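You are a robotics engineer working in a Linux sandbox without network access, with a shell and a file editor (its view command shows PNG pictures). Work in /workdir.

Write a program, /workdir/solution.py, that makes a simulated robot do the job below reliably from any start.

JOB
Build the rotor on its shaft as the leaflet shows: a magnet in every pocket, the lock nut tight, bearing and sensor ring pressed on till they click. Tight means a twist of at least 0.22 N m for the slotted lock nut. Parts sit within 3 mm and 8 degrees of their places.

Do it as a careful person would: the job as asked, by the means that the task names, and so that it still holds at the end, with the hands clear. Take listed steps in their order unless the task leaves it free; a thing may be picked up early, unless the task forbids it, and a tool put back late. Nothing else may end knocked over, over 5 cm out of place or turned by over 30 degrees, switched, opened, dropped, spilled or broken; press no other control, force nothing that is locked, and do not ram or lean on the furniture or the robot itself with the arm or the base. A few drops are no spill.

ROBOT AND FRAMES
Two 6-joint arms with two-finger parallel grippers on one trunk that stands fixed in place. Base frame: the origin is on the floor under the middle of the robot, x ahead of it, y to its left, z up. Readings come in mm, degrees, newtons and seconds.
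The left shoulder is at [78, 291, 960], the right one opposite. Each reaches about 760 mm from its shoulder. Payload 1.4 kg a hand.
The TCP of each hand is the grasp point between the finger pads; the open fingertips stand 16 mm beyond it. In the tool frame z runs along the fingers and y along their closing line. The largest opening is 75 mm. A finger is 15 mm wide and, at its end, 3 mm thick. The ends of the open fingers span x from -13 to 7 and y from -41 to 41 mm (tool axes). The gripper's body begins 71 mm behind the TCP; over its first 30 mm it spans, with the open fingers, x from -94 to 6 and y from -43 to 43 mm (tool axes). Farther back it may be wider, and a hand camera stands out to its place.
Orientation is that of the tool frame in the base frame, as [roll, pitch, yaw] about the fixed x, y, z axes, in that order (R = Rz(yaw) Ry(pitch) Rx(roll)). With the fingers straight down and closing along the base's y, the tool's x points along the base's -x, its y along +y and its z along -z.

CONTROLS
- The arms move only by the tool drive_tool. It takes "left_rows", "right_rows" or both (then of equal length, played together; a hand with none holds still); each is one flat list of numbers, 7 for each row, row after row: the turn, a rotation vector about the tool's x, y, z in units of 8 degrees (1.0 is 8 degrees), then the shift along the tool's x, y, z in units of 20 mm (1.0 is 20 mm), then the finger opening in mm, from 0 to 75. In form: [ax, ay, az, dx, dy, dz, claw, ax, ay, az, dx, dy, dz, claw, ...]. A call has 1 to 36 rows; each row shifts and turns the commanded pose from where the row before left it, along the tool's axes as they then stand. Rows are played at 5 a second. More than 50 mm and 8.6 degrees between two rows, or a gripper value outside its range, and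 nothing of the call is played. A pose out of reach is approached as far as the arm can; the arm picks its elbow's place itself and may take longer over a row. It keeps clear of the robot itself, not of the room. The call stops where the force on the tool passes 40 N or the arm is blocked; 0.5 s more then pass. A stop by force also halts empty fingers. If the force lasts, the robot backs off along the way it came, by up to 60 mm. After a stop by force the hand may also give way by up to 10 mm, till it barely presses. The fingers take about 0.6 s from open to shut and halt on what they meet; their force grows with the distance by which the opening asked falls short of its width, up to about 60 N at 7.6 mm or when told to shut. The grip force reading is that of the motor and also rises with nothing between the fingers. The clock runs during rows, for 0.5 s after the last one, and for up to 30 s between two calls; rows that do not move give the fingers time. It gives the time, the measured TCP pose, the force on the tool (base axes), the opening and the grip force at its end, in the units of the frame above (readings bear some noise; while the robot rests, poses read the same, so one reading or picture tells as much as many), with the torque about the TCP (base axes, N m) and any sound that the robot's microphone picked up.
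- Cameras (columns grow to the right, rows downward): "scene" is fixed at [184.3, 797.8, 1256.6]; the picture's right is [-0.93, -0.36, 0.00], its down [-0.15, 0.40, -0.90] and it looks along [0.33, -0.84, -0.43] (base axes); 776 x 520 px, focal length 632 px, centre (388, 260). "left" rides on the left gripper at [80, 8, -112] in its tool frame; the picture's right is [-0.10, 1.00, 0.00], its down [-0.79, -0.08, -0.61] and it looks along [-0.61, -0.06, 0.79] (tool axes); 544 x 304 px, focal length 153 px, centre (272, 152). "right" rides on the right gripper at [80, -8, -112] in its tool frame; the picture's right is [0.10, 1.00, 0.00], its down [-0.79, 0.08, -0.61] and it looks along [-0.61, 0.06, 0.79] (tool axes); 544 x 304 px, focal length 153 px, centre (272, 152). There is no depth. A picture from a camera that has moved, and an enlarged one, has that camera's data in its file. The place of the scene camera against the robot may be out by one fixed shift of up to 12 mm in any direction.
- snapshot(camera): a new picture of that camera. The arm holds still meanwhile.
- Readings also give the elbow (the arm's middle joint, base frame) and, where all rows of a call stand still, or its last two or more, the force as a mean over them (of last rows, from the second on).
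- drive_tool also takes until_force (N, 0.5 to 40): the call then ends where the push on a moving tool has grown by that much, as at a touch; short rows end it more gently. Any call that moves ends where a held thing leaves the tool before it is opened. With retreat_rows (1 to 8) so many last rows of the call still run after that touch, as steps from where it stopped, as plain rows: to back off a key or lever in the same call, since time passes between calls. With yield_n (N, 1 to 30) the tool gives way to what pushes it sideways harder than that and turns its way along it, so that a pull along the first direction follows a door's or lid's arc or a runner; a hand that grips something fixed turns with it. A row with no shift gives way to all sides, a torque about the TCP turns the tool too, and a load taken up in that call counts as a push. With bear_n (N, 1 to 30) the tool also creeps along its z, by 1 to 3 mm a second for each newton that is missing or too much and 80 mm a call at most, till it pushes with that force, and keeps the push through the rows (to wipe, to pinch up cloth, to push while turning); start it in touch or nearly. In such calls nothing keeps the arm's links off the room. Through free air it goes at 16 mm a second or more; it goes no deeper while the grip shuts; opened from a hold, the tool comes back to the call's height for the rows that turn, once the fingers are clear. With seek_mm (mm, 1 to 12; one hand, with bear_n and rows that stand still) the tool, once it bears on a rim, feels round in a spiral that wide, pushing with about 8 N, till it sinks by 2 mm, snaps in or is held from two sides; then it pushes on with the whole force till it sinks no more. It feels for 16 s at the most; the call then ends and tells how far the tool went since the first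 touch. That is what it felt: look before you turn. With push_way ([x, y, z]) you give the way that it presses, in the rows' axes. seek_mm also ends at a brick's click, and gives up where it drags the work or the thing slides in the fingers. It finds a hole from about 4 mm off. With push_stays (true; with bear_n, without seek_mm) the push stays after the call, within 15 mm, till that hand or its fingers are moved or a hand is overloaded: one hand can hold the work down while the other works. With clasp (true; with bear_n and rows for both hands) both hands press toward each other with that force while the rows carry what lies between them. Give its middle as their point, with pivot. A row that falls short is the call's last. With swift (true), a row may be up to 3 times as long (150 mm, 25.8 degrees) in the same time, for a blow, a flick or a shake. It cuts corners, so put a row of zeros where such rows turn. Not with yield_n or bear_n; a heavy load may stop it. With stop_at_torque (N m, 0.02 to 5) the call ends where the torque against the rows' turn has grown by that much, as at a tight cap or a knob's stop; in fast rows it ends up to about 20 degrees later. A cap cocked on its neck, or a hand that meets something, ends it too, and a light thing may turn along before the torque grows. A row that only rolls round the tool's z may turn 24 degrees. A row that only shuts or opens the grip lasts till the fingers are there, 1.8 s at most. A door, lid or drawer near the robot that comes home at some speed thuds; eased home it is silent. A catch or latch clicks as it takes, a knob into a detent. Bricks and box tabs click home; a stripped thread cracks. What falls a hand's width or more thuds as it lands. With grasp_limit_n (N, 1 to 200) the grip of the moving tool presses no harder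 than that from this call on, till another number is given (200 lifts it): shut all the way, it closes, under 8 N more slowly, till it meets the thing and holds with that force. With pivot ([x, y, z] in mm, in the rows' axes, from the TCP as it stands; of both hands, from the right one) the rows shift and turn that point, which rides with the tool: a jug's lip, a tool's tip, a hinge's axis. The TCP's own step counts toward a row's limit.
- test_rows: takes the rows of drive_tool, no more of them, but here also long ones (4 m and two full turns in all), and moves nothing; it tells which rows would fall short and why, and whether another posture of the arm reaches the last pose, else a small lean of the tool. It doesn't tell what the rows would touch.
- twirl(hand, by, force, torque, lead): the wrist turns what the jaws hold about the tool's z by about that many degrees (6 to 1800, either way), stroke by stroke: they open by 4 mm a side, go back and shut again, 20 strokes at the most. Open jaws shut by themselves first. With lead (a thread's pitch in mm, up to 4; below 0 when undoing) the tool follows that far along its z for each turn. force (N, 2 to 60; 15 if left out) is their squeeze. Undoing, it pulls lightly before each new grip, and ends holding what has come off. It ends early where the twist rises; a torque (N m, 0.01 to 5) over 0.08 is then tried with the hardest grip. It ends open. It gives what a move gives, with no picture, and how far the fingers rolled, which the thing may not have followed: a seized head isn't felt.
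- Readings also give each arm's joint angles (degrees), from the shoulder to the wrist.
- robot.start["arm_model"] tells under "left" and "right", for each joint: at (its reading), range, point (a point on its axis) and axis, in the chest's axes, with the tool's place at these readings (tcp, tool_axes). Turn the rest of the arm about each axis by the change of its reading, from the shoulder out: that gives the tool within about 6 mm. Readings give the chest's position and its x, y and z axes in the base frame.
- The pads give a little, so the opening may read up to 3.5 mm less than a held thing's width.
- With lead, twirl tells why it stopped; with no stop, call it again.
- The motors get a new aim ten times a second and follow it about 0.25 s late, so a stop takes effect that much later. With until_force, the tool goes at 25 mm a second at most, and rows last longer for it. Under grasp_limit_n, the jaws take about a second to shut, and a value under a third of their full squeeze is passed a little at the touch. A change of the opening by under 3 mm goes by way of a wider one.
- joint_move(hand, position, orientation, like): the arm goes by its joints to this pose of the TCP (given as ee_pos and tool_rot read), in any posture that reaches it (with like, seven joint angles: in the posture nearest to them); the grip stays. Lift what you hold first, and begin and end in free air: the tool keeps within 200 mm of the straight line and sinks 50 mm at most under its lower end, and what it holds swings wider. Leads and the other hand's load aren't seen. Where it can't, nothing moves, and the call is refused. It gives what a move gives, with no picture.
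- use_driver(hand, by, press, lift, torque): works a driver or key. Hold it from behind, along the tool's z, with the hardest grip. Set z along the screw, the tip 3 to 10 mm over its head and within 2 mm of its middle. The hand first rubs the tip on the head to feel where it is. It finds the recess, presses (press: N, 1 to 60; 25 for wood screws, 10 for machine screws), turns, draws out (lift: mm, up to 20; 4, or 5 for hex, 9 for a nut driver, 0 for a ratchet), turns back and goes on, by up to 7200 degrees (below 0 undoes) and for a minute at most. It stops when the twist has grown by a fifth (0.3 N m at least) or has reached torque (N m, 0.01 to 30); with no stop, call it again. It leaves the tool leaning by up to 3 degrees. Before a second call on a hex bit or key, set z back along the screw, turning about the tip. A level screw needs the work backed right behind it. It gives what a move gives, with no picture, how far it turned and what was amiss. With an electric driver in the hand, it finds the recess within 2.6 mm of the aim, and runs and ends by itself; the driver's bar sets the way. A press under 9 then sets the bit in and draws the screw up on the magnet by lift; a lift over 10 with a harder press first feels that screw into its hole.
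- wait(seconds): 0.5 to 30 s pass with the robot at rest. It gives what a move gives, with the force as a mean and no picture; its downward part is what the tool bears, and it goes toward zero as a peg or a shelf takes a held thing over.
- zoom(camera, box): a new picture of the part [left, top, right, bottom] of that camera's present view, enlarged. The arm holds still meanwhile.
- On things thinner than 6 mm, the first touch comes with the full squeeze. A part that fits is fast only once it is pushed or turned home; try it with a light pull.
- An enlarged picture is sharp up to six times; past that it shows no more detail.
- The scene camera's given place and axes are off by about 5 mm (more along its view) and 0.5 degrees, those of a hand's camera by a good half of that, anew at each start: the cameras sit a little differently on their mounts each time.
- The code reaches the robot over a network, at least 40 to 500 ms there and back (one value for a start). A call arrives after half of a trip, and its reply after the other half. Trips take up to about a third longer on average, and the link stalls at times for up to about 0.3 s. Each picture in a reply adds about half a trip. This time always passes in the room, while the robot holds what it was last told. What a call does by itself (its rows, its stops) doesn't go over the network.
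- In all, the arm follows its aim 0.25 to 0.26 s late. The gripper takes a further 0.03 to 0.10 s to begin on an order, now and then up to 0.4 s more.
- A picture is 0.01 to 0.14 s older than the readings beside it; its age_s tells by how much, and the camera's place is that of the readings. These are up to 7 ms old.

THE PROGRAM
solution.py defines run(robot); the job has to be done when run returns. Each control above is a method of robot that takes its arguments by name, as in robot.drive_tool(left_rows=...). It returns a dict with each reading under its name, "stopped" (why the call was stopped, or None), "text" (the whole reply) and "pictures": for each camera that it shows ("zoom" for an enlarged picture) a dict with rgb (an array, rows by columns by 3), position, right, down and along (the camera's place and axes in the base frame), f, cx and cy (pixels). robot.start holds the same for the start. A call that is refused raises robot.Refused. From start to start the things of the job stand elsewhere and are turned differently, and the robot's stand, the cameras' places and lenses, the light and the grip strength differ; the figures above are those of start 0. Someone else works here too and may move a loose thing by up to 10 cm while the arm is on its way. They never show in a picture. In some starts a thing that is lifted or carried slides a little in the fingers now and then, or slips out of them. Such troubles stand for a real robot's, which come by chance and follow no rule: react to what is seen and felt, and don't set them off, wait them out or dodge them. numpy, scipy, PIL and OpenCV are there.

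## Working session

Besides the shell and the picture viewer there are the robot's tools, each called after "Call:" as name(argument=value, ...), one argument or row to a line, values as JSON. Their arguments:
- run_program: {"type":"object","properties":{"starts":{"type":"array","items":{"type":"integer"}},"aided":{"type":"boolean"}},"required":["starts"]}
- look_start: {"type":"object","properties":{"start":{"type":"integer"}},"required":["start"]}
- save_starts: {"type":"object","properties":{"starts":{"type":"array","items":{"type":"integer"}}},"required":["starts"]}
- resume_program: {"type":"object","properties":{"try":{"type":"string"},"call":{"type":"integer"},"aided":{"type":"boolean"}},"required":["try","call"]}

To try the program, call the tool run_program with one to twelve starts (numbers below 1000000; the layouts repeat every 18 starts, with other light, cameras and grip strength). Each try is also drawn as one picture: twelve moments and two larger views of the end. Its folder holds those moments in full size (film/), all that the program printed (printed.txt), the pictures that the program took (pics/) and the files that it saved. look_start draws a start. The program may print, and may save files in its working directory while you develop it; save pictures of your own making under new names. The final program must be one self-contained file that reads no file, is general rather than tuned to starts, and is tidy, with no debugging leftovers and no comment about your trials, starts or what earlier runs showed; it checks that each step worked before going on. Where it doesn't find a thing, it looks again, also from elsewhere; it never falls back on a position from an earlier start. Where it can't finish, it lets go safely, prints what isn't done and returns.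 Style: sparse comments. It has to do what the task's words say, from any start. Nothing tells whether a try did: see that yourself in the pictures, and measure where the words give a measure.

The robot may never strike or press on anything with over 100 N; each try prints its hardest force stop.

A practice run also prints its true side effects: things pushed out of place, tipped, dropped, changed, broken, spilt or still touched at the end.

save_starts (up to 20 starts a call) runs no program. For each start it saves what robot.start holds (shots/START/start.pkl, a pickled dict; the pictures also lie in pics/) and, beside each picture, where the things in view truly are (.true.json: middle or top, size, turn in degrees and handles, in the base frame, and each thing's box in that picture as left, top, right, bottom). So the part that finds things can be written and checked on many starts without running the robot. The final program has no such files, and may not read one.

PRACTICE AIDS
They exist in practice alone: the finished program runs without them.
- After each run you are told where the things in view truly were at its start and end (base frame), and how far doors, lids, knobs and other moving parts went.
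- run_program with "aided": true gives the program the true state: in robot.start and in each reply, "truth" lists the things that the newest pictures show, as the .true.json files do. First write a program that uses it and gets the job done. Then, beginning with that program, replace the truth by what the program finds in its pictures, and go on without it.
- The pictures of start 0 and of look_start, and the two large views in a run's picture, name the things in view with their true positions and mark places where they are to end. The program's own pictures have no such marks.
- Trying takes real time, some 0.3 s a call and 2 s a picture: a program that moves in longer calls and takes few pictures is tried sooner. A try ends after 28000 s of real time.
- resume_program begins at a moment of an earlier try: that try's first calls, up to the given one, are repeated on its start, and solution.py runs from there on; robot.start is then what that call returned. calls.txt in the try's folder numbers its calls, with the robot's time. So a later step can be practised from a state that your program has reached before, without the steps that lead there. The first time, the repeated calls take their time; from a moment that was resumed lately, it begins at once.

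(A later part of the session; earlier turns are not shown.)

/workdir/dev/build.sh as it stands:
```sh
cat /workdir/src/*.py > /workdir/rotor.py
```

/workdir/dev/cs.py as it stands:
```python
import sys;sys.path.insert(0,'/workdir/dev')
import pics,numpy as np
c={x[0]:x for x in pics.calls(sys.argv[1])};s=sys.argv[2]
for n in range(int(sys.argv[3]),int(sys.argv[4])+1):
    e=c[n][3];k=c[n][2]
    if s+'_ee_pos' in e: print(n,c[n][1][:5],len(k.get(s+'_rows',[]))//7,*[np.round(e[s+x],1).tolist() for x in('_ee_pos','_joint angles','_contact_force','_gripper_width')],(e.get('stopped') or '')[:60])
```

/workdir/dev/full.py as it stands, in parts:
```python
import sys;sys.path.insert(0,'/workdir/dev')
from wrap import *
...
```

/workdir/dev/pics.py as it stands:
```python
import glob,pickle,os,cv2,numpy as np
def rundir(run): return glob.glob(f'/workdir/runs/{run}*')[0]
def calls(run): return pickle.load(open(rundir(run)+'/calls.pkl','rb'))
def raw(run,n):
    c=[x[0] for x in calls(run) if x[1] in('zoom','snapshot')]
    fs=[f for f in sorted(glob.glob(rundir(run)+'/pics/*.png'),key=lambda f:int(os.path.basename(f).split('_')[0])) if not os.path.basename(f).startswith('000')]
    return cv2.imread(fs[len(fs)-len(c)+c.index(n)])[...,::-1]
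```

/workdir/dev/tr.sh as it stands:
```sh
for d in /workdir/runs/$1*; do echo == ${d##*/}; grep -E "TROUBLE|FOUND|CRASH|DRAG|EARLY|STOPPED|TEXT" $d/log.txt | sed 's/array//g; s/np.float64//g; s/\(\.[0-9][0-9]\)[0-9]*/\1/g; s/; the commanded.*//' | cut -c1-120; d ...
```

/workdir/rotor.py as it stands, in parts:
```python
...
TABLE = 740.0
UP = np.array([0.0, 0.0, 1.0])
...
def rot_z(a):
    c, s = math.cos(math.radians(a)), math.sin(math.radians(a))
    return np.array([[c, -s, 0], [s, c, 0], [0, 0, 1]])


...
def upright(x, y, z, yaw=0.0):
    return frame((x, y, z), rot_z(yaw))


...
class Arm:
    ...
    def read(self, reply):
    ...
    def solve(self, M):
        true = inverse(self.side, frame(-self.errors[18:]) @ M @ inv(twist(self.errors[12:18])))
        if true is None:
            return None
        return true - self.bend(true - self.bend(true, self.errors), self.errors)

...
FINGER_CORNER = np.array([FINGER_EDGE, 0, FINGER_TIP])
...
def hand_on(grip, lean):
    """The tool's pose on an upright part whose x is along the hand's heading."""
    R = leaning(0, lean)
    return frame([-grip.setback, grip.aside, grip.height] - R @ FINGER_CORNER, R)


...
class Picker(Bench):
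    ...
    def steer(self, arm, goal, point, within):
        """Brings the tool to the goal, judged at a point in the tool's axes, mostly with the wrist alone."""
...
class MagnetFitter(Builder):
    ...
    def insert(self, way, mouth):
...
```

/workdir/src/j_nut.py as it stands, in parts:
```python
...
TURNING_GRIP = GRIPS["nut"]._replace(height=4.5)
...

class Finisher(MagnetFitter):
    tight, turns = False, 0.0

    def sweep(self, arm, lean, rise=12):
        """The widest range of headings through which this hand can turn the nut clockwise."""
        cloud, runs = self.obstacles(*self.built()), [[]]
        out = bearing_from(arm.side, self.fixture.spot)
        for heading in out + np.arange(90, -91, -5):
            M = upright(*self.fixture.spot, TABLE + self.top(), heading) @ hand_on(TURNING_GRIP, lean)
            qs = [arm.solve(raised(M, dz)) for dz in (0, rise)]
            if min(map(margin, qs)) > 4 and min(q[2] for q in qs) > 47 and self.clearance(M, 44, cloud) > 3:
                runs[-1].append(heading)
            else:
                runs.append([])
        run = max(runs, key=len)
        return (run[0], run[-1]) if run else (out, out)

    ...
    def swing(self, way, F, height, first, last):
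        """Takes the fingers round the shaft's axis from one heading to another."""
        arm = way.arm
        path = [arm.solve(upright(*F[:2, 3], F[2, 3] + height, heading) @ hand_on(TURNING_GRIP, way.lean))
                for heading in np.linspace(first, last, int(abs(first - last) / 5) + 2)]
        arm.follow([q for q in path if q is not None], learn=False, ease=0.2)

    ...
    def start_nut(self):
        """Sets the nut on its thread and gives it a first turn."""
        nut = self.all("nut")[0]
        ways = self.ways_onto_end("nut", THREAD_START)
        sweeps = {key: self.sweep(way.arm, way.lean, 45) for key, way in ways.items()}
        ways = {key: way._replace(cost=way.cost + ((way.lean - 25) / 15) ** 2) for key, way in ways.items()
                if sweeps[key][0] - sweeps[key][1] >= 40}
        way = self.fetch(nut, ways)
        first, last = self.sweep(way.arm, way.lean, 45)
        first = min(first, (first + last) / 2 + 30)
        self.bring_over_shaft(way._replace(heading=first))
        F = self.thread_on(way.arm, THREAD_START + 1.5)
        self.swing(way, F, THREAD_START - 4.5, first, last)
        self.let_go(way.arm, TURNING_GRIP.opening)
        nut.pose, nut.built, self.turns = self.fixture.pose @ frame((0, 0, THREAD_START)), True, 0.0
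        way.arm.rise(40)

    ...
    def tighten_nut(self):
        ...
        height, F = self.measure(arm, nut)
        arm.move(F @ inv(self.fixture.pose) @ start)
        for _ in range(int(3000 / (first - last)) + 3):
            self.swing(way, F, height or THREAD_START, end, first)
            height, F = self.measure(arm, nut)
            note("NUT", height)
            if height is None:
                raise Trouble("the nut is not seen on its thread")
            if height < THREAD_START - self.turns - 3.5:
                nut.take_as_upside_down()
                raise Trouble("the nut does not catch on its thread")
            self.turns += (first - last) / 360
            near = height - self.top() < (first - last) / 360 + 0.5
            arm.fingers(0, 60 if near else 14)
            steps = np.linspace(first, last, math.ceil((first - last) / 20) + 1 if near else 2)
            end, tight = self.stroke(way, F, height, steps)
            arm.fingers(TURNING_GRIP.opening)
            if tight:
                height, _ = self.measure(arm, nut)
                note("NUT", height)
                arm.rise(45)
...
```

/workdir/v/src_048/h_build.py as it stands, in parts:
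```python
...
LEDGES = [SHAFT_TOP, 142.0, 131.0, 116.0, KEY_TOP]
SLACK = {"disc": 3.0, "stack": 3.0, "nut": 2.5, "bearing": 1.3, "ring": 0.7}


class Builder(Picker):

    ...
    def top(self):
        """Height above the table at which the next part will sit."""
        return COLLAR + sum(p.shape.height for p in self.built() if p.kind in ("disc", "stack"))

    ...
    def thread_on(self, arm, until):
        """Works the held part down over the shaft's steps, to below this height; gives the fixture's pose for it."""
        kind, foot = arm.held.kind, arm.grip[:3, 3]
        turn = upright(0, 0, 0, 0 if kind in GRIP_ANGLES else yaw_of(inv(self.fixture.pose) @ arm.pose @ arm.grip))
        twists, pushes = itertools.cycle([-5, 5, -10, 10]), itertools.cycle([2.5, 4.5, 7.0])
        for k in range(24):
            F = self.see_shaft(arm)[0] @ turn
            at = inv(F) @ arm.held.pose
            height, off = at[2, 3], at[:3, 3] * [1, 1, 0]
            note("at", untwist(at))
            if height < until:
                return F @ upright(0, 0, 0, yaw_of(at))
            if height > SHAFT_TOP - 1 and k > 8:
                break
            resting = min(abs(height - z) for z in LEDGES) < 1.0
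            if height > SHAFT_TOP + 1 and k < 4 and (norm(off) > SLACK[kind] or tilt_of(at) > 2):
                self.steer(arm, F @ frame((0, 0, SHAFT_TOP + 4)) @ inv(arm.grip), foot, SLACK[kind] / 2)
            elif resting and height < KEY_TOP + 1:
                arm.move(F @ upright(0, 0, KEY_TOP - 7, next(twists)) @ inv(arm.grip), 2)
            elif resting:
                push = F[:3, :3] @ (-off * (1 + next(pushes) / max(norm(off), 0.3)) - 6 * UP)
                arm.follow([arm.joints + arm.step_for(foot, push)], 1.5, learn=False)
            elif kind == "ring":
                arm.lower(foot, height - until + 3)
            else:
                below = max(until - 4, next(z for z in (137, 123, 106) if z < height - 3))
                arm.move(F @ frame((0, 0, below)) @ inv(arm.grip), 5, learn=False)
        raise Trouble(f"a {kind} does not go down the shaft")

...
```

```bash
cd /workdir; sed -n '/676\] STEP bearing/,/STEP sensor/p' runs/053_start175/log.txt | cut -c1-150; python3 dev/cs.py 053_start167 left 322 329 | cut -c1-150;  python3 dev/cs.py 053_start174 left 108 114 | cut -c1-150
```

```text
[676] STEP bearing | real 1260 sim 1254
[676] CHECKPOINT  real 1260
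[676] PLAN bearing 15.486692955077542 left 40 32.0 269.99989523974244 -29.929224095902782 False
[684] width 30.3
[688] at [ -2.75   1.54 164.89  -0.26   0.21  -0.  ]
[693] at [  3.72   0.79 157.35   1.53  -0.3    0.44]
[696] at [ -0.79  -0.16 158.02   1.28   0.97  -0.16]
[698] at [  0.58   0.04 143.93  -1.37  -0.22  -0.17]
[700] at [  0.47  -0.02 143.6   -0.12   0.38  -0.01]
[702] at [  0.34   0.19 143.15  -0.12  -0.11   0.06]
[704] at [  0.13   0.55 142.77  -0.12  -0.07   0.03]
[706] at [  0.02   0.8  142.52  -0.07   0.12   0.08]
[708] at [  0.06   0.82 142.34  -0.06  -0.09   0.09]
[710] at [  0.02   0.83 142.03  -0.77  -0.33   0.08]
[712] at [  0.     0.83 141.96  -0.49  -0.32   0.08]
[714] at [  0.03   0.78 141.87  -0.43  -0.5    0.15]
[716] at [  0.     0.82 141.87  -0.44  -0.64   0.06]
[718] at [  0.01   0.82 141.85  -0.45  -0.75  -0.03]
[720] at [ -0.     0.73 141.9   -0.37  -0.79  -0.14]
[722] at [ -0.05   0.72 141.94   2.19  -0.75  -0.11]
[724] at [ -0.05   0.79 141.91   2.29  -0.78  -0.16]
[726] at [ -0.07   0.82 141.92   2.29  -0.93  -0.26]
[728] at [ -0.06   0.69 141.89   2.23  -1.03  -0.31]
[730] at [ -0.12   0.75 141.76   2.33  -1.12  -0.26]
[732] at [  0.34   1.44 134.18   2.64  -1.78  -0.11]
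[733] HEARD snap
[734] PRESSED 13 True
[736] SEAT 131.84509048644702
[737] STEP sensor ring | real 1416 sim 1352
322 drive 7 [397.9, 295.7, 801.9] [-16.3, 30.5, 0.0, 116.0, 39.3, 40.3, -97.4] [0.6, -0.8, -5.3] 57.6 
324 drive 25 [565.4, -99.2, 937.9] [39.9, 53.3, 0.0, 49.6, 25.7, 98.0, 6.8] [-4.3, 4.3, -3.5] 57.6 
326 drive 4 [566.8, -91.1, 946.1] [39.0, 50.5, 0.0, 53.6, 23.2, 96.8, 6.2] [4.8, -4.2, -3.3] 57.6 
327 drive 6 [565.4, -93.5, 928.8] [39.5, 51.9, 0.0, 54.5, 22.1, 97.8, 6.5] [-0.5, 1.4, -2.5] 57.6 
328 drive 6 [560.5, -92.5, 930.8] [39.5, 51.3, 0.0, 54.4, 23.6, 97.2, 6.6] [-0.1, -0.3, -2.3] 57.6 stopped in row 6 (left hand): the arm was blocked; 
329 joint 0 [559.7, -90.8, 930.1] [39.5, 51.3, 0.0, 54.4, 24.2, 97.3, 6.5] [-0.9, 1.7, -3.9] 57.6 
108 drive 7 [692.4, 352.8, 798.4] [-3.0, 65.1, 0.0, 54.3, 17.7, 100.7, 15.6] [0.0, -0.3, 1.2] 75.2 
110 drive 6 [692.4, 352.4, 780.9] [-3.0, 66.6, 0.0, 55.6, 14.7, 100.8, 15.9] [0.2, -0.1, 0.4] 75.2 
111 drive 3 [692.2, 352.3, 780.6] [-3.0, 66.6, 0.0, 55.7, 14.6, 100.8, 16.0] [-4.2, 0.0, 3.7] 57.1 
112 drive 10 [688.5, 351.5, 812.2] [-3.0, 63.5, 0.0, 53.8, 20.7, 100.8, 16.0] [1.8, -0.1, -3.2] 57.1 stopped in row 10 (left hand): the arm was blocke
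113 joint 0 [687.9, 351.4, 812.7] [-2.9, 63.4, 0.0, 53.9, 21.0, 100.8, 16.0] [3.4, 0.5, -4.0] 57.1 
```

```bash
cd /workdir; cat dev/ed.py | head -20; python3 - <<'E'
import sys;sys.path.insert(0,'/workdir/dev')
def sub(f,a,b):
    s=open(f).read();assert s.count(a)==1,(f,a,s.count(a));open(f,'w').write(s.replace(a,b))
sub('src/h_build.py','''SLACK = {"disc": 3.0, "stack": 3.0, "nut": 2.5, "bearing": 1.3, "ring": 0.7}
''','''SLACK = {"disc": 3.0, "stack": 3.0, "nut": 2.5, "bearing": 1.3, "ring": 0.7}
# pushes on a part that rests on a ledge: their length, and their angle to the way in which the axis seems to lie
NUDGES = [(2.5, 0), (4.5, 0), (7, 0), (4, 180), (7, 180), (5, 90), (5, 270)]
''')
sub('src/h_build.py','''        twists, pushes = itertools.cycle([-5, 5, -10, 10]), itertools.cycle([2.5, 4.5, 7.0])
''','''        twists, nudges = itertools.cycle([-5, 5, -10, 10]), {z: itertools.cycle(NUDGES) for z in LEDGES}
''')
sub('src/h_build.py','''            resting = min(abs(height - z) for z in LEDGES) < 1.0
''','''            ledge = min(LEDGES, key=lambda z: abs(height - z))
            resting = abs(height - ledge) < 1.0
''')
sub('src/h_build.py','''                push = F[:3, :3] @ (-off * (1 + next(pushes) / max(norm(off), 0.3)) - 6 * UP)
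''','''                length, angle = next(nudges[ledge])
                push = F[:3, :3] @ rot_z(angle) @ (-off * (1 + length / max(norm(off), 0.3)) - 6 * UP)
''')
sub('src/j_nut.py','''class Finisher(MagnetFitter):
    tight, turns = False, 0.0
''','''def hand_on_nut(F, height, heading, lean):
    return upright(*F[:2, 3], F[2, 3] + height, heading) @ hand_on(TURNING_GRIP, lean)


class Finisher(MagnetFitter):
    tight, revolutions = False, 0.0
''')
sub('src/j_nut.py','''            M = upright(*self.fixture.spot, TABLE + self.top(), heading) @ hand_on(TURNING_GRIP, lean)
''','''            M = hand_on_nut(self.fixture.pose, self.top(), heading, lean)
''')
sub('src/j_nut.py','''        path = [arm.solve(upright(*F[:2, 3], F[2, 3] + height, heading) @ hand_on(TURNING_GRIP, way.lean))
''','''        path = [arm.solve(hand_on_nut(F, height, heading, way.lean))
''')
sub('src/j_nut.py','nut.pose, nut.built, self.turns =','nut.pose, nut.built, self.revolutions =')
sub('src/j_nut.py','THREAD_START - self.turns - 3.5','THREAD_START - self.revolutions - 3.5')
sub('src/j_nut.py','''            self.turns += (first - last) / 360
''','''            self.revolutions += (first - last) / 360
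            self.steer(arm, hand_on_nut(F, height, first, way.lean), FINGER_CORNER, 2.5)
''')
E
sh dev/build.sh; cp dev/full.py solution.py
```

```text
def sub(f,a,b,c=1):
    f='/workdir/'+f;s=open(f).read();assert a in s,(f,a);open(f,'w').write(s.replace(a,b,c))
def cut(f,a,b,new):
    f='/workdir/'+f;s=open(f).read();i=s.index(a);j=s.index(b,i) if b else len(s);open(f,'w').write(s[:i]+new+s[j:])
```

Call:
run_program(
  starts=[176,177,178,179,180,181,182,183,189,190,191,193],
  aided=true,
)

```text
start 176: the program ran to its end; ended at 1569 s after 734 calls; force stops 0; side effects: none; picture: runs/054_start176/film.png
truly, at the start (base frame, mm): balance disc middle [403.0, 111.0, 744.0], turned 147.0 degrees; lamination stack middle [458.0, 556.0, 753.0], turned 75.0 degrees; magnet blank middle [479.0, 401.0, 756.0], turned -21.0 degrees; magnet blank middle [462.0, 357.0, 756.0], turned -21.0 degrees; magnet blank middle [445.0, 312.0, 756.0], turned -21.0 degrees; magnet blank middle [524.0, 384.0, 756.0], turned -21.0 degrees; magnet blank middle [507.0, 340.0, 756.0], turned -21.0 degrees; magnet blank middle [490.0, 295.0, 756.0], turned -21.0 degrees; lamination stack middle [335.0, 275.0, 753.0], turned 90.0 degrees; magnet blank middle [401.0, -59.0, 756.0], turned 35.0 degrees; magnet blank middle [429.0, -98.0, 756.0], turned 35.0 degrees; magnet blank middle [456.0, -138.0, 756.0], turned 35.0 degrees; magnet blank middle [441.0, -32.0, 756.0], turned 35.0 degrees; magnet blank middle [468.0, -71.0, 756.0], turned 35.0 degrees; magnet blank middle [495.0, -110.0, 756.0], turned 35.0 degrees; balance disc middle [590.0, 1.0, 744.0], turned 123.0 degrees
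truly, at the end (base frame, mm): balance disc middle [530.0, 150.0, 795.0], turned -92.0 degrees; lamination stack middle [530.0, 150.0, 812.0], turned -90.0 degrees; magnet blank middle [552.0, 150.0, 813.0], turned 0.0 degrees; magnet blank middle [541.0, 131.0, 813.0], turned -60.0 degrees; magnet blank middle [552.0, 150.0, 839.0], turned -1.0 degrees; magnet blank middle [508.0, 150.0, 839.0], turned -1.0 degrees; magnet blank middle [509.0, 150.0, 813.0], turned 0.0 degrees; magnet blank middle [519.0, 168.0, 813.0], turned -60.0 degrees; lamination stack middle [530.0, 150.0, 838.0], turned -91.0 degrees; balance disc middle [530.0, 150.0, 855.0], turned -91.0 degrees; slotted lock nut middle [530.0, 150.0, 864.0], turned -165.0 degrees; rotor bearing middle [530.0, 150.0, 877.0], turned -56.0 degrees; sensor ring middle [530.0, 150.0, 889.0], turned -140.0 degrees; rotor shaft middle [530.0, 150.0, 824.0], turned -91.0 degrees; magnet holder middle [483.0, 347.0, 746.0], turned -111.0 degrees; magnet holder middle [449.0, -82.0, 746.0], turned -55.0 degrees
[] 0 troubles
calls 734 real 1903 in calls 1390

start 177: the program ran to its end; ended at 1271 s after 678 calls; force stops 0; side effects: none; picture: runs/054_start177/film.png
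truly, at the start (base frame, mm): balance disc middle [524.0, 172.0, 744.0], turned -15.0 degrees; lamination stack middle [366.0, 22.0, 753.0], turned 175.0 degrees; magnet blank middle [374.0, 302.0, 756.0], turned -15.0 degrees; magnet blank middle [362.0, 256.0, 756.0], turned -15.0 degrees; magnet blank middle [350.0, 209.0, 756.0], turned -15.0 degrees; magnet blank middle [420.0, 290.0, 756.0], turned -15.0 degrees; magnet blank middle [408.0, 244.0, 756.0], turned -15.0 degrees; magnet blank middle [396.0, 197.0, 756.0], turned -15.0 degrees; lamination stack middle [331.0, -61.0, 753.0], turned -15.0 degrees; magnet blank middle [355.0, -135.0, 756.0], turned 1.0 degrees; magnet blank middle [356.0, -183.0, 756.0], turned 1.0 degrees; magnet blank middle [357.0, -231.0, 756.0], turned 1.0 degrees; magnet blank middle [403.0, -134.0, 756.0], turned 1.0 degrees; magnet blank middle [404.0, -182.0, 756.0], turned 1.0 degrees; magnet blank middle [405.0, -230.0, 756.0], turned 1.0 degrees; balance disc middle [489.0, -92.0, 744.0], turned -41.0 degrees
truly, at the end (base frame, mm): balance disc middle [480.0, 0.0, 795.0], turned -91.0 degrees; lamination stack middle [480.0, 0.0, 838.0], turned -90.0 degrees; magnet blank middle [491.0, -19.0, 813.0], turned -60.0 degrees; magnet blank middle [502.0, 0.0, 813.0], turned 0.0 degrees; magnet blank middle [490.0, -18.0, 839.0], turned -60.0 degrees; magnet blank middle [501.0, 0.0, 839.0], turned 0.0 degrees; magnet blank middle [469.0, 18.0, 813.0], turned -61.0 degrees; magnet blank middle [470.0, 18.0, 839.0], turned -60.0 degrees; lamination stack middle [480.0, 0.0, 812.0], turned -91.0 degrees; balance disc middle [480.0, 0.0, 855.0], turned -91.0 degrees; slotted lock nut middle [480.0, 0.0, 864.0], turned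 63.0 degrees; rotor bearing middle [480.0, 0.0, 877.0], turned 15.0 degrees; sensor ring middle [480.0, 0.0, 889.0], turned 89.0 degrees; magnet holder middle [380.0, -181.0, 746.0], turned -90.0 degrees; rotor shaft middle [480.0, 0.0, 824.0], turned -91.0 degrees; magnet holder middle [386.0, 249.0, 746.0], turned -103.0 degrees
[] 0 troubles
calls 678 real 1778 in calls 1236

start 178: the program ran to its end; ended at 1433 s after 765 calls; force stops 0; side effects: none; picture: runs/054_start178/film.png
truly, at the start (base frame, mm): balance disc middle [358.0, 327.0, 744.0], turned 38.0 degrees; lamination stack middle [366.0, 23.0, 753.0], turned 127.0 degrees; magnet blank middle [519.0, 271.0, 756.0], turned 29.0 degrees; magnet blank middle [542.0, 229.0, 756.0], turned 29.0 degrees; magnet blank middle [565.0, 187.0, 756.0], turned 29.0 degrees; magnet blank middle [561.0, 294.0, 756.0], turned 29.0 degrees; magnet blank middle [584.0, 252.0, 756.0], turned 29.0 degrees; magnet blank middle [607.0, 210.0, 756.0], turned 29.0 degrees; lamination stack middle [672.0, -422.0, 753.0], turned -87.0 degrees; magnet blank middle [433.0, -119.0, 756.0], turned -7.0 degrees; magnet blank middle [428.0, -167.0, 756.0], turned -7.0 degrees; magnet blank middle [422.0, -215.0, 756.0], turned -7.0 degrees; magnet blank middle [481.0, -125.0, 756.0], turned -7.0 degrees; magnet blank middle [475.0, -173.0, 756.0], turned -7.0 degrees; balance disc middle [613.0, 19.0, 744.0], turned -117.0 degrees; slotted lock nut middle [558.0, -205.0, 745.0], turned -89.0 degrees
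truly, at the end (base frame, mm): balance disc middle [530.0, 0.0, 855.0], turned -91.0 degrees; lamination stack middle [530.0, 0.0, 838.0], turned -91.0 degrees; magnet blank middle [520.0, 18.0, 839.0], turned -61.0 degrees; magnet blank middle [541.0, 18.0, 839.0], turned 58.0 degrees; magnet blank middle [518.0, -19.0, 839.0], turned 59.0 degrees; magnet blank middle [520.0, 19.0, 813.0], turned -61.0 degrees; magnet blank middle [552.0, 0.0, 813.0], turned -1.0 degrees; magnet blank middle [541.0, -19.0, 813.0], turned -61.0 degrees; lamination stack middle [530.0, 0.0, 812.0], turned -91.0 degrees; balance disc middle [530.0, 0.0, 795.0], turned -91.0 degrees; slotted lock nut middle [530.0, 0.0, 864.0], turned -75.0 degrees; rotor bearing middle [530.0, 0.0, 877.0], turned 124.0 degrees; sensor ring middle [530.0, 0.0, 889.0], turned -115.0 degrees; magnet holder middle [452.0, -174.0, 746.0], turned -97.0 degrees; rotor shaft middle [530.0, 0.0, 824.0], turned -91.0 degrees
[] 1 troubles
calls 765 real 1868 in calls 1366

start 179: the program ran to its end; ended at 1602 s after 774 calls; force stops 0; side effects: none; picture: runs/054_start179/film.png
truly, at the start (base frame, mm): balance disc middle [655.0, 238.0, 744.0], turned 129.0 degrees; lamination stack middle [640.0, -2.0, 753.0], turned 64.0 degrees; magnet blank middle [494.0, 250.0, 756.0], turned 11.0 degrees; magnet blank middle [504.0, 202.0, 756.0], turned 11.0 degrees; magnet blank middle [513.0, 155.0, 756.0], turned 11.0 degrees; magnet blank middle [542.0, 259.0, 756.0], turned 11.0 degrees; magnet blank middle [551.0, 212.0, 756.0], turned 11.0 degrees; magnet blank middle [560.0, 164.0, 756.0], turned 11.0 degrees; lamination stack middle [405.0, -73.0, 753.0], turned 12.0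 degrees; magnet blank middle [471.0, -209.0, 756.0], turned 23.0 degrees; magnet blank middle [489.0, -253.0, 756.0], turned 23.0 degrees; magnet blank middle [508.0, -297.0, 756.0], turned 23.0 degrees; magnet blank middle [515.0, -190.0, 756.0], turned 23.0 degrees; magnet blank middle [534.0, -234.0, 756.0], turned 23.0 degrees; magnet blank middle [552.0, -278.0, 756.0], turned 23.0 degrees; balance disc middle [665.0, -131.0, 744.0], turned -101.0 degrees
truly, at the end (base frame, mm): balance disc middle [530.0, -50.0, 855.0], turned -87.0 degrees; lamination stack middle [530.0, -50.0, 838.0], turned -91.0 degrees; magnet blank middle [520.0, -31.0, 839.0], turned -61.0 degrees; magnet blank middle [541.0, -32.0, 839.0], turned 59.0 degrees; magnet blank middle [542.0, -32.0, 813.0], turned 59.0 degrees; magnet blank middle [520.0, -32.0, 813.0], turned -61.0 degrees; magnet blank middle [509.0, -49.0, 813.0], turned -1.0 degrees; magnet blank middle [519.0, -68.0, 839.0], turned 59.0 degrees; lamination stack middle [530.0, -50.0, 812.0], turned -91.0 degrees; balance disc middle [530.0, -50.0, 795.0], turned -92.0 degrees; slotted lock nut middle [530.0, -50.0, 864.0], turned -131.0 degrees; rotor bearing middle [530.0, -50.0, 877.0], turned -167.0 degrees; sensor ring middle [530.0, -50.0, 889.0], turned -100.0 degrees; rotor shaft middle [530.0, -50.0, 824.0], turned -91.0 degrees; magnet holder middle [511.0, -243.0, 746.0], turned -67.0 degrees
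[] 1 troubles
calls 774 real 1967 in calls 1479

start 180: the program ran to its end; ended at 1502 s after 766 calls; force stops 0; side effects: none; picture: runs/054_start180/film.png
truly, at the start (base frame, mm): balance disc middle [587.0, 90.0, 744.0], turned -92.0 degrees; lamination stack middle [512.0, 292.0, 753.0], turned 83.0 degrees; magnet blank middle [313.0, 284.0, 756.0], turned -18.0 degrees; magnet blank middle [299.0, 238.0, 756.0], turned -18.0 degrees; magnet blank middle [284.0, 192.0, 756.0], turned -18.0 degrees; magnet blank middle [359.0, 269.0, 756.0], turned -18.0 degrees; magnet blank middle [344.0, 224.0, 756.0], turned -18.0 degrees; magnet blank middle [330.0, 178.0, 756.0], turned -18.0 degrees; lamination stack middle [427.0, -228.0, 753.0], turned -92.0 degrees; magnet blank middle [412.0, -28.0, 756.0], turned 7.0 degrees; magnet blank middle [418.0, -75.0, 756.0], turned 7.0 degrees; magnet blank middle [424.0, -123.0, 756.0], turned 7.0 degrees; magnet blank middle [460.0, -22.0, 756.0], turned 7.0 degrees; magnet blank middle [465.0, -69.0, 756.0], turned 7.0 degrees; magnet blank middle [471.0, -117.0, 756.0], turned 7.0 degrees; balance disc middle [301.0, -160.0, 744.0], turned 87.0 degrees
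truly, at the end (base frame, mm): balance disc middle [480.0, 100.0, 795.0], turned -91.0 degrees; lamination stack middle [480.0, 100.0, 838.0], turned -92.0 degrees; magnet blank middle [468.0, 82.0, 813.0], turned -123.0 degrees; magnet blank middle [470.0, 119.0, 813.0], turned -63.0 degrees; magnet blank middle [491.0, 118.0, 813.0], turned 57.0 degrees; magnet blank middle [458.0, 101.0, 813.0], turned -3.0 degrees; magnet blank middle [502.0, 99.0, 839.0], turned -2.0 degrees; magnet blank middle [490.0, 81.0, 839.0], turned -62.0 degrees; lamination stack middle [480.0, 100.0, 812.0], turned -93.0 degrees; magnet blank middle [501.0, 99.0, 813.0], turned -3.0 degrees; magnet blank middle [470.0, 119.0, 839.0], turned 118.0 degrees; magnet blank middle [468.0, 82.0, 839.0], turned 58.0 degrees; magnet blank middle [490.0, 80.0, 813.0], turned -63.0 degrees; magnet blank middle [458.0, 101.0, 839.0], turned -2.0 degrees; magnet blank middle [491.0, 119.0, 839.0], turned 58.0 degrees; balance disc middle [480.0, 100.0, 855.0], turned -87.0 degrees
[] 1 troubles
calls 766 real 1947 in calls 1426

start 181: the program ran to its end; ended at 1357 s after 708 calls; force stops 0; side effects: none; picture: runs/054_start181/film.png
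truly, at the start (base frame, mm): balance disc middle [519.0, 290.0, 744.0], turned 81.0 degrees; lamination stack middle [505.0, 190.0, 753.0], turned 72.0 degrees; magnet blank middle [303.0, 133.0, 756.0], turned 19.0 degrees; magnet blank middle [318.0, 87.0, 756.0], turned 19.0 degrees; magnet blank middle [334.0, 42.0, 756.0], turned 19.0 degrees; magnet blank middle [348.0, 148.0, 756.0], turned 19.0 degrees; magnet blank middle [364.0, 103.0, 756.0], turned 19.0 degrees; magnet blank middle [380.0, 58.0, 756.0], turned 19.0 degrees; lamination stack middle [491.0, -112.0, 753.0], turned -104.0 degrees; magnet blank middle [447.0, -202.0, 756.0], turned 3.0 degrees; magnet blank middle [449.0, -250.0, 756.0], turned 3.0 degrees; magnet blank middle [451.0, -298.0, 756.0], turned 3.0 degrees; magnet blank middle [494.0, -200.0, 756.0], turned 3.0 degrees; magnet blank middle [497.0, -248.0, 756.0], turned 3.0 degrees; magnet blank middle [499.0, -296.0, 756.0], turned 3.0 degrees; balance disc middle [328.0, -216.0, 744.0], turned 120.0 degrees
truly, at the end (base frame, mm): balance disc middle [480.0, 0.0, 855.0], turned -91.0 degrees; lamination stack middle [480.0, 0.0, 838.0], turned -91.0 degrees; lamination stack middle [480.0, 0.0, 812.0], turned -91.0 degrees; balance disc middle [480.0, 0.0, 795.0], turned -91.0 degrees; slotted lock nut middle [480.0, 0.0, 864.0], turned 36.0 degrees; rotor bearing middle [480.0, 0.0, 877.0], turned 30.0 degrees; sensor ring middle [480.0, 0.0, 889.0], turned -2.0 degrees; rotor shaft middle [480.0, 0.0, 824.0], turned -91.0 degrees; magnet holder middle [473.0, -250.0, 746.0], turned -87.0 degrees; magnet holder middle [341.0, 96.0, 746.0], turned -71.0 degrees
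[] 0 troubles
calls 708 real 1787 in calls 1304

start 182: the program ran to its end; ended at 1437 s after 746 calls; force stops 0; side effects: none; picture: runs/054_start182/film.png
truly, at the start (base frame, mm): balance disc middle [505.0, 477.0, 744.0], turned -70.0 degrees; lamination stack middle [545.0, 281.0, 753.0], turned -167.0 degrees; magnet blank middle [409.0, 348.0, 756.0], turned -8.0 degrees; magnet blank middle [402.0, 301.0, 756.0], turned -8.0 degrees; magnet blank middle [395.0, 253.0, 756.0], turned -8.0 degrees; magnet blank middle [456.0, 342.0, 756.0], turned -8.0 degrees; magnet blank middle [449.0, 294.0, 756.0], turned -8.0 degrees; magnet blank middle [443.0, 247.0, 756.0], turned -8.0 degrees; lamination stack middle [392.0, 134.0, 753.0], turned 71.0 degrees; magnet blank middle [420.0, -72.0, 756.0], turned 5.0 degrees; magnet blank middle [424.0, -119.0, 756.0], turned 5.0 degrees; magnet blank middle [428.0, -167.0, 756.0], turned 5.0 degrees; magnet blank middle [468.0, -67.0, 756.0], turned 5.0 degrees; magnet blank middle [472.0, -115.0, 756.0], turned 5.0 degrees; magnet blank middle [476.0, -163.0, 756.0], turned 5.0 degrees; balance disc middle [580.0, -76.0, 744.0], turned -178.0 degrees
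truly, at the end (base frame, mm): balance disc middle [530.0, 100.0, 795.0], turned -91.0 degrees; lamination stack middle [530.0, 100.0, 812.0], turned -90.0 degrees; magnet blank middle [551.0, 100.0, 813.0], turned 0.0 degrees; magnet blank middle [541.0, 81.0, 813.0], turned -60.0 degrees; magnet blank middle [508.0, 101.0, 839.0], turned -1.0 degrees; magnet blank middle [509.0, 101.0, 813.0], turned 0.0 degrees; magnet blank middle [540.0, 82.0, 839.0], turned -61.0 degrees; magnet blank middle [519.0, 119.0, 813.0], turned -61.0 degrees; lamination stack middle [530.0, 100.0, 838.0], turned -91.0 degrees; magnet blank middle [519.0, 82.0, 839.0], turned 59.0 degrees; magnet blank middle [520.0, 119.0, 839.0], turned 119.0 degrees; magnet blank middle [551.0, 100.0, 839.0], turned -1.0 degrees; magnet blank middle [541.0, 119.0, 839.0], turned 59.0 degrees; magnet blank middle [541.0, 119.0, 813.0], turned 59.0 degrees; balance disc middle [530.0, 100.0, 855.0], turned -88.0 degrees; slotted lock nut middle [530.0, 100.0, 864.0], turned 57.0 degrees
[] 0 troubles
calls 746 real 1870 in calls 1386

start 183: the program ran to its end; ended at 1343 s after 675 calls; force stops 0; side effects: none; picture: runs/054_start183/film.png
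truly, at the start (base frame, mm): balance disc middle [495.0, 206.0, 744.0], turned -170.0 degrees; lamination stack middle [411.0, 492.0, 753.0], turned 11.0 degrees; magnet blank middle [293.0, 264.0, 756.0], turned 37.0 degrees; magnet blank middle [322.0, 226.0, 756.0], turned 37.0 degrees; magnet blank middle [350.0, 187.0, 756.0], turned 37.0 degrees; magnet blank middle [332.0, 293.0, 756.0], turned 37.0 degrees; magnet blank middle [360.0, 254.0, 756.0], turned 37.0 degrees; magnet blank middle [389.0, 216.0, 756.0], turned 37.0 degrees; lamination stack middle [469.0, -241.0, 753.0], turned -106.0 degrees; magnet blank middle [404.0, -57.0, 756.0], turned -16.0 degrees; magnet blank middle [391.0, -103.0, 756.0], turned -16.0 degrees; magnet blank middle [378.0, -149.0, 756.0], turned -16.0 degrees; magnet blank middle [437.0, -116.0, 756.0], turned -16.0 degrees; magnet blank middle [424.0, -162.0, 756.0], turned -16.0 degrees; balance disc middle [360.0, 43.0, 744.0], turned 133.0 degrees; slotted lock nut middle [544.0, -122.0, 745.0], turned -146.0 degrees
truly, at the end (base frame, mm): balance disc middle [480.0, 100.0, 795.0], turned -91.0 degrees; lamination stack middle [480.0, 100.0, 812.0], turned -90.0 degrees; magnet blank middle [490.0, 118.0, 813.0], turned 60.0 degrees; magnet blank middle [490.0, 119.0, 839.0], turned 60.0 degrees; magnet blank middle [469.0, 81.0, 839.0], turned 59.0 degrees; magnet blank middle [501.0, 100.0, 839.0], turned 0.0 degrees; magnet blank middle [469.0, 119.0, 839.0], turned 120.0 degrees; magnet blank middle [469.0, 81.0, 813.0], turned 60.0 degrees; lamination stack middle [480.0, 100.0, 838.0], turned -90.0 degrees; balance disc middle [480.0, 100.0, 855.0], turned -91.0 degrees; slotted lock nut middle [480.0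, 100.0, 864.0], turned -139.0 degrees; rotor bearing middle [480.0, 100.0, 877.0], turned 34.0 degrees; sensor ring middle [480.0, 100.0, 889.0], turned -3.0 degrees; magnet holder middle [414.0, -106.0, 746.0], turned -106.0 degrees; rotor shaft middle [480.0, 100.0, 824.0], turned -91.0 degrees; magnet holder middle [342.0, 241.0, 746.0], turned -54.0 degrees
[] 0 troubles
calls 675 real 1796 in calls 1295

start 189: the program ran to its end; ended at 1532 s after 702 calls; force stops 0; side effects: none; picture: runs/054_start189/film.png
truly, at the start (base frame, mm): balance disc middle [552.0, 304.0, 744.0], turned 51.0 degrees; lamination stack middle [365.0, -14.0, 753.0], turned 68.0 degrees; magnet blank middle [398.0, 167.0, 756.0], turned 8.0 degrees; magnet blank middle [405.0, 119.0, 756.0], turned 8.0 degrees; magnet blank middle [439.0, 221.0, 756.0], turned 8.0 degrees; magnet blank middle [446.0, 173.0, 756.0], turned 8.0 degrees; magnet blank middle [452.0, 126.0, 756.0], turned 8.0 degrees; lamination stack middle [579.0, 54.0, 753.0], turned -74.0 degrees; magnet blank middle [400.0, -131.0, 756.0], turned 3.0 degrees; magnet blank middle [402.0, -179.0, 756.0], turned 3.0 degrees; magnet blank middle [405.0, -227.0, 756.0], turned 3.0 degrees; magnet blank middle [448.0, -129.0, 756.0], turned 3.0 degrees; magnet blank middle [450.0, -177.0, 756.0], turned 3.0 degrees; magnet blank middle [453.0, -225.0, 756.0], turned 3.0 degrees; balance disc middle [534.0, -140.0, 744.0], turned 71.0 degrees; slotted lock nut middle [555.0, -295.0, 745.0], turned 48.0 degrees
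truly, at the end (base frame, mm): balance disc middle [480.0, 50.0, 795.0], turned -91.0 degrees; lamination stack middle [480.0, 50.0, 838.0], turned -91.0 degrees; magnet blank middle [490.0, 31.0, 813.0], turned -62.0 degrees; magnet blank middle [470.0, 69.0, 839.0], turned -61.0 degrees; magnet blank middle [470.0, 69.0, 813.0], turned -61.0 degrees; lamination stack middle [480.0, 50.0, 812.0], turned -91.0 degrees; balance disc middle [480.0, 50.0, 855.0], turned -87.0 degrees; slotted lock nut middle [480.0, 50.0, 864.0], turned 73.0 degrees; rotor bearing middle [480.0, 50.0, 877.0], turned 3.0 degrees; sensor ring middle [480.0, 50.0, 889.0], turned -28.0 degrees; magnet holder middle [428.0, -178.0, 746.0], turned -86.0 degrees; rotor shaft middle [480.0, 50.0, 824.0], turned -91.0 degrees; magnet holder middle [421.0, 172.0, 746.0], turned -82.0 degrees
[] 0 troubles
calls 702 real 1945 in calls 1383

start 190: the program ran to its end; ended at 882 s after 388 calls; force stops 0; side effects: none; picture: runs/054_start190/film.png
truly, at the start (base frame, mm): balance disc middle [472.0, 287.0, 744.0], turned -76.0 degrees; lamination stack middle [562.0, 216.0, 753.0], turned 18.0 degrees; magnet blank middle [435.0, 134.0, 756.0], turned -14.0 degrees; magnet blank middle [423.0, 87.0, 756.0], turned -14.0 degrees; magnet blank middle [411.0, 41.0, 756.0], turned -14.0 degrees; magnet blank middle [482.0, 122.0, 756.0], turned -14.0 degrees; magnet blank middle [470.0, 75.0, 756.0], turned -14.0 degrees; magnet blank middle [458.0, 29.0, 756.0], turned -14.0 degrees; lamination stack middle [629.0, -313.0, 753.0], turned 39.0 degrees; magnet blank middle [457.0, -276.0, 756.0], turned 18.0 degrees; magnet blank middle [472.0, -321.0, 756.0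], turned 18.0 degrees; magnet blank middle [487.0, -367.0, 756.0], turned 18.0 degrees; magnet blank middle [503.0, -261.0, 756.0], turned 18.0 degrees; magnet blank middle [518.0, -307.0, 756.0], turned 18.0 degrees; magnet blank middle [533.0, -352.0, 756.0], turned 18.0 degrees; balance disc middle [696.0, -442.0, 744.0], turned -166.0 degrees
truly, at the end (base frame, mm): balance disc middle [530.0, -50.0, 795.0], turned -90.0 degrees; lamination stack middle [530.0, -50.0, 812.0], turned -90.0 degrees; magnet blank middle [541.0, -68.0, 813.0], turned -60.0 degrees; magnet blank middle [424.0, 87.0, 756.0], turned -15.0 degrees; magnet blank middle [412.0, 40.0, 756.0], turned -15.0 degrees; magnet blank middle [519.0, -31.0, 813.0], turned -60.0 degrees; magnet blank middle [470.0, 74.0, 756.0], turned -15.0 degrees; magnet blank middle [508.0, -50.0, 813.0], turned -1.0 degrees; lamination stack middle [629.0, -313.0, 753.0], turned 39.0 degrees; magnet blank middle [458.0, -276.0, 756.0], turned 18.0 degrees; magnet blank middle [519.0, -69.0, 813.0], turned 61.0 degrees; magnet blank middle [487.0, -367.0, 756.0], turned 18.0 degrees; magnet blank middle [503.0, -261.0, 756.0], turned 18.0 degrees; magnet blank middle [552.0, -50.0, 813.0], turned 0.0 degrees; balance disc middle [696.0, -442.0, 744.0], turned -166.0 degrees; slotted lock nut middle [468.0, -183.0, 745.0], turned -57.0 degrees
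Stopped: a magnet lies where no hand can take it
['1 lower magnets', 'upper stack'] 11 troubles
calls 388 real 1367 in calls 652

start 191: the program ran to its end; ended at 1302 s after 683 calls; force stops 0; side effects: none; picture: runs/054_start191/film.png
truly, at the start (base frame, mm): balance disc middle [393.0, 431.0, 744.0], turned 40.0 degrees; lamination stack middle [385.0, 83.0, 753.0], turned -45.0 degrees; magnet blank middle [382.0, 229.0, 756.0], turned -32.0 degrees; magnet blank middle [473.0, 285.0, 756.0], turned -32.0 degrees; magnet blank middle [448.0, 244.0, 756.0], turned -32.0 degrees; magnet blank middle [423.0, 204.0, 756.0], turned -32.0 degrees; lamination stack middle [518.0, -38.0, 753.0], turned -32.0 degrees; magnet blank middle [372.0, -71.0, 756.0], turned -4.0 degrees; magnet blank middle [369.0, -118.0, 756.0], turned -4.0 degrees; magnet blank middle [366.0, -166.0, 756.0], turned -4.0 degrees; magnet blank middle [420.0, -74.0, 756.0], turned -4.0 degrees; magnet blank middle [417.0, -122.0, 756.0], turned -4.0 degrees; magnet blank middle [413.0, -170.0, 756.0], turned -4.0 degrees; balance disc middle [499.0, -308.0, 744.0], turned 35.0 degrees; slotted lock nut middle [281.0, -111.0, 745.0], turned -5.0 degrees; rotor bearing middle [318.0, 385.0, 745.0], turned 0.0 degrees
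truly, at the end (base frame, mm): balance disc middle [480.0, 100.0, 795.0], turned -90.0 degrees; lamination stack middle [480.0, 100.0, 812.0], turned -90.0 degrees; magnet blank middle [490.0, 82.0, 813.0], turned -60.0 degrees; magnet blank middle [501.0, 100.0, 813.0], turned 0.0 degrees; magnet blank middle [490.0, 82.0, 839.0], turned -61.0 degrees; magnet blank middle [501.0, 100.0, 839.0], turned -1.0 degrees; magnet blank middle [470.0, 119.0, 813.0], turned -60.0 degrees; lamination stack middle [480.0, 100.0, 838.0], turned -91.0 degrees; balance disc middle [480.0, 100.0, 855.0], turned -90.0 degrees; slotted lock nut middle [480.0, 100.0, 864.0], turned 28.0 degrees; rotor bearing middle [480.0, 100.0, 877.0], turned -49.0 degrees; sensor ring middle [480.0, 100.0, 889.0], turned -129.0 degrees; magnet holder middle [392.0, -119.0, 746.0], turned -95.0 degrees; rotor shaft middle [480.0, 100.0, 824.0], turned -91.0 degrees; magnet holder middle [427.0, 256.0, 746.0], turned -121.0 degrees
[] 0 troubles
calls 683 real 1787 in calls 1276

start 193: the program ran to its end; ended at 1428 s after 765 calls; force stops 0; side effects: none; picture: runs/054_start193/film.png
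truly, at the start (base frame, mm): balance disc middle [357.0, 338.0, 744.0], turned 77.0 degrees; lamination stack middle [664.0, 131.0, 753.0], turned 20.0 degrees; magnet blank middle [490.0, 253.0, 756.0], turned 29.0 degrees; magnet blank middle [513.0, 211.0, 756.0], turned 29.0 degrees; magnet blank middle [536.0, 169.0, 756.0], turned 29.0 degrees; magnet blank middle [532.0, 276.0, 756.0], turned 29.0 degrees; magnet blank middle [555.0, 234.0, 756.0], turned 29.0 degrees; magnet blank middle [578.0, 192.0, 756.0], turned 29.0 degrees; lamination stack middle [394.0, -30.0, 753.0], turned -39.0 degrees; magnet blank middle [454.0, -177.0, 756.0], turned 5.0 degrees; magnet blank middle [458.0, -225.0, 756.0], turned 5.0 degrees; magnet blank middle [462.0, -273.0, 756.0], turned 5.0 degrees; magnet blank middle [501.0, -173.0, 756.0], turned 5.0 degrees; magnet blank middle [506.0, -221.0, 756.0], turned 5.0 degrees; magnet blank middle [510.0, -268.0, 756.0], turned 5.0 degrees; balance disc middle [533.0, -396.0, 744.0], turned -6.0 degrees
truly, at the end (base frame, mm): balance disc middle [530.0, 0.0, 795.0], turned -90.0 degrees; lamination stack middle [530.0, 0.0, 838.0], turned -91.0 degrees; magnet blank middle [520.0, 19.0, 839.0], turned -61.0 degrees; lamination stack middle [530.0, 0.0, 812.0], turned -91.0 degrees; magnet blank middle [541.0, 18.0, 813.0], turned 59.0 degrees; magnet blank middle [509.0, 1.0, 839.0], turned -1.0 degrees; magnet blank middle [509.0, 0.0, 813.0], turned -1.0 degrees; balance disc middle [530.0, 0.0, 855.0], turned -86.0 degrees; slotted lock nut middle [530.0, 0.0, 864.0], turned 72.0 degrees; rotor bearing middle [530.0, 0.0, 877.0], turned -34.0 degrees; sensor ring middle [530.0, 0.0, 889.0], turned -68.0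 degrees; rotor shaft middle [530.0, 0.0, 824.0], turned -91.0 degrees; magnet holder middle [482.0, -223.0, 746.0], turned -86.0 degrees
[] 1 troubles
calls 765 real 1878 in calls 1397
```

```bash
cd /workdir; sh dev/tr.sh 054 | head -80; grep -n -m1 -B25 -A30 TROUBLE runs/054_start190/log.txt | sed 's/\(\.[0-9][0-9]\)[0-9]*/\1/g' | cut -c1-170
```

```text
== 054_start176
== 054_start177
== 054_start178
[70] DRAG disc 0.51 ('left', ([21.65, 12.5 ,  0.  ]), ([-22.53,  63.3 ,  68.54,   2.65, -12.78,  17.04]))
[83] EARLY disc
[639] TEXT drive_tool stopped in row 3 (left hand): the held thing left the tool
[639] TROUBLE the left arm was stopped | real 1625 sim 1207
== 054_start179
[446] TROUBLE the fingers are held up over a magnet | real 1103 sim 864
[469] FOUND magnet [560.7  164.98 754.95] [0.   0.01 1.  ]
== 054_start180
[529] DRAG nut 2.21 ('right', ([-43.3, -25. ,   0. ]), ([ 17.89,  77.73,  52.61, -10.1 , -12.23, -67.76]))
[544] TROUBLE a nut is not where it was | real 1308 sim 994
[560] FOUND nut [716.37 -82.26 740.22] [ 0.   -0.01  1.  ]
== 054_start181
== 054_start182
[522] DRAG nut 2.16 ('right', ([-50.,   0.,   0.]), ([11.23, 77.98, 52.82, -9.56, 14.72, 65.49]))
== 054_start183
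== 054_start189
== 054_start190
[297] TROUBLE a magnet missed its pocket | real 802 sim 516
[331] FOUND magnet [549.54 -22.4  766.42] [0. 0. 1.]
[357] TROUBLE a magnet lies where no hand can take it | real 968 sim 646
[360] TROUBLE a magnet lies where no hand can take it | real 1007 sim 668
[363] TROUBLE a magnet lies where no hand can take it | real 1043 sim 692
[366] TROUBLE a magnet lies where no hand can take it | real 1074 sim 714
[369] TROUBLE a magnet lies where no hand can take it | real 1114 sim 734
[372] TROUBLE a magnet lies where no hand can take it | real 1176 sim 757
[375] TROUBLE a magnet lies where no hand can take it | real 1217 sim 780
[378] TROUBLE a magnet lies where no hand can take it | real 1268 sim 804
[381] TROUBLE a magnet lies where no hand can take it | real 1309 sim 829
[384] TROUBLE a magnet lies where no hand can take it | real 1354 sim 853
[384] STOPPED a magnet lies where no hand can take it
== 054_start191
== 054_start193
[479] TROUBLE a disc is not where it was | real 1136 sim 840
[490] FOUND disc [ 521.57 -336.23  742.45] [-0.02  0.01  1.  ]
86-[258]  touch [-2.92 -0.5   0.14]
87-[259]  drag [-0.02 -0.7  -1.67]
88-[260]  seen [-0.58 -0.66 -0.95  1.46  6.97 -0.37]
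89-[263]  hover [-2.66 -1.71  5.62]
90-[264]  trim [-2.45 -1.54  6.43]
91-[265]  trim [-2.4  -1.14  6.47]
92-[267]  touch [-3.41 -0.51 -0.23]
93-[268]  drag [ 8.33 -3.02 -2.89]
94-[269]  seen [ 9.18 -2.86 -2.19  0.45  6.35 -0.24]
95-[272]  hover [-6.09  0.98  2.31]
96-[273]  trim [-2.52 -1.36  2.6 ]
97-[274]  trim [-3.52 -2.63  2.24]
98-[275]  trim [-6.16 -0.89  1.6 ]
99-[276]  trim [-5.09  0.4   1.64]
100-[277]  trim [-4.12 -2.14  2.28]
101-[278]  touch [-4.27 -2.04 -1.49]
102-[279]  drag [ 4.25 -2.99 -2.38]
103-[280]  seen [ 4.54 -3.24  0.47 -0.35  6.01 -0.65]
104-[283]  hover [-3.25 -1.63  7.85]
105-[284]  trim [-1.72 -1.01 10.65]
106-[285]  trim [-1.89 -0.9   9.87]
107-[286]  touch [-3.85  0.32 -0.28]
108-[287]  drag [ 7.71 -2.15 -7.06]
109-[288]  seen [ 9.16 -1.6  -6.15  0.77  6.46  0.04]
110-[297] filled 0.19 0.56
111:[297] TROUBLE a magnet missed its pocket | real 802 sim 516
112-[297] CHECKPOINT  real 802
113-[304] filled 0.16 0.75
114-[311] filled 0.18 0.56
115-[320] GUESS magnet 0.22 (array([515.38, -59.93, 836.38]), array([-0.06,  0.05,  1.  ]))
116-[331] GUESS magnet 0.78 (array([549.55, -22.41, 766.42]), array([ 0., -0., -1.]))
117-[331] FOUND magnet [549.54 -22.4  766.42] [0. 0. 1.]
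118-[331] STEP 2 lower magnets | real 890 sim 592
119-[331] CHECKPOINT  real 890
120-[331] PLAN magnet 7.76 right 40 4.6 76.34 30.09 False
121-[341] width 3.9
122-[348]  hover [-0.93 -2.43  9.03]
123-[349]  trim [-2.86 -0.27  5.88]
124-[351]  touch [-4.88 -0.1  -1.43]
125-[352]  drag [ 0.13  0.19 -7.23]
126-[353]  seen [-0.69  0.22 -5.8   0.8   8.42  0.05]
127-[356] filled 1.23 0.93
128-[356] STEP 1 lower magnets | real 935 sim 646
129-[356] CHECKPOINT  real 935
130-[357] TROUBLE a magnet lies where no hand can take it | real 968 sim 646
131-[357] CHECKPOINT  real 968
132-[359] STEP 1 lower magnets | real 977 sim 668
133-[359] CHECKPOINT  real 977
134-[360] TROUBLE a magnet lies where no hand can take it | real 1007 sim 668
135-[360] CHECKPOINT  real 1007
136-[362] STEP 1 lower magnets | real 1017 sim 692
137-[362] CHECKPOINT  real 1017
138-[363] TROUBLE a magnet lies where no hand can take it | real 1043 sim 692
139-[363] CHECKPOINT  real 1043
140-[365] STEP 1 lower magnets | real 1053 sim 714
141-[365] CHECKPOINT  real 1053
```

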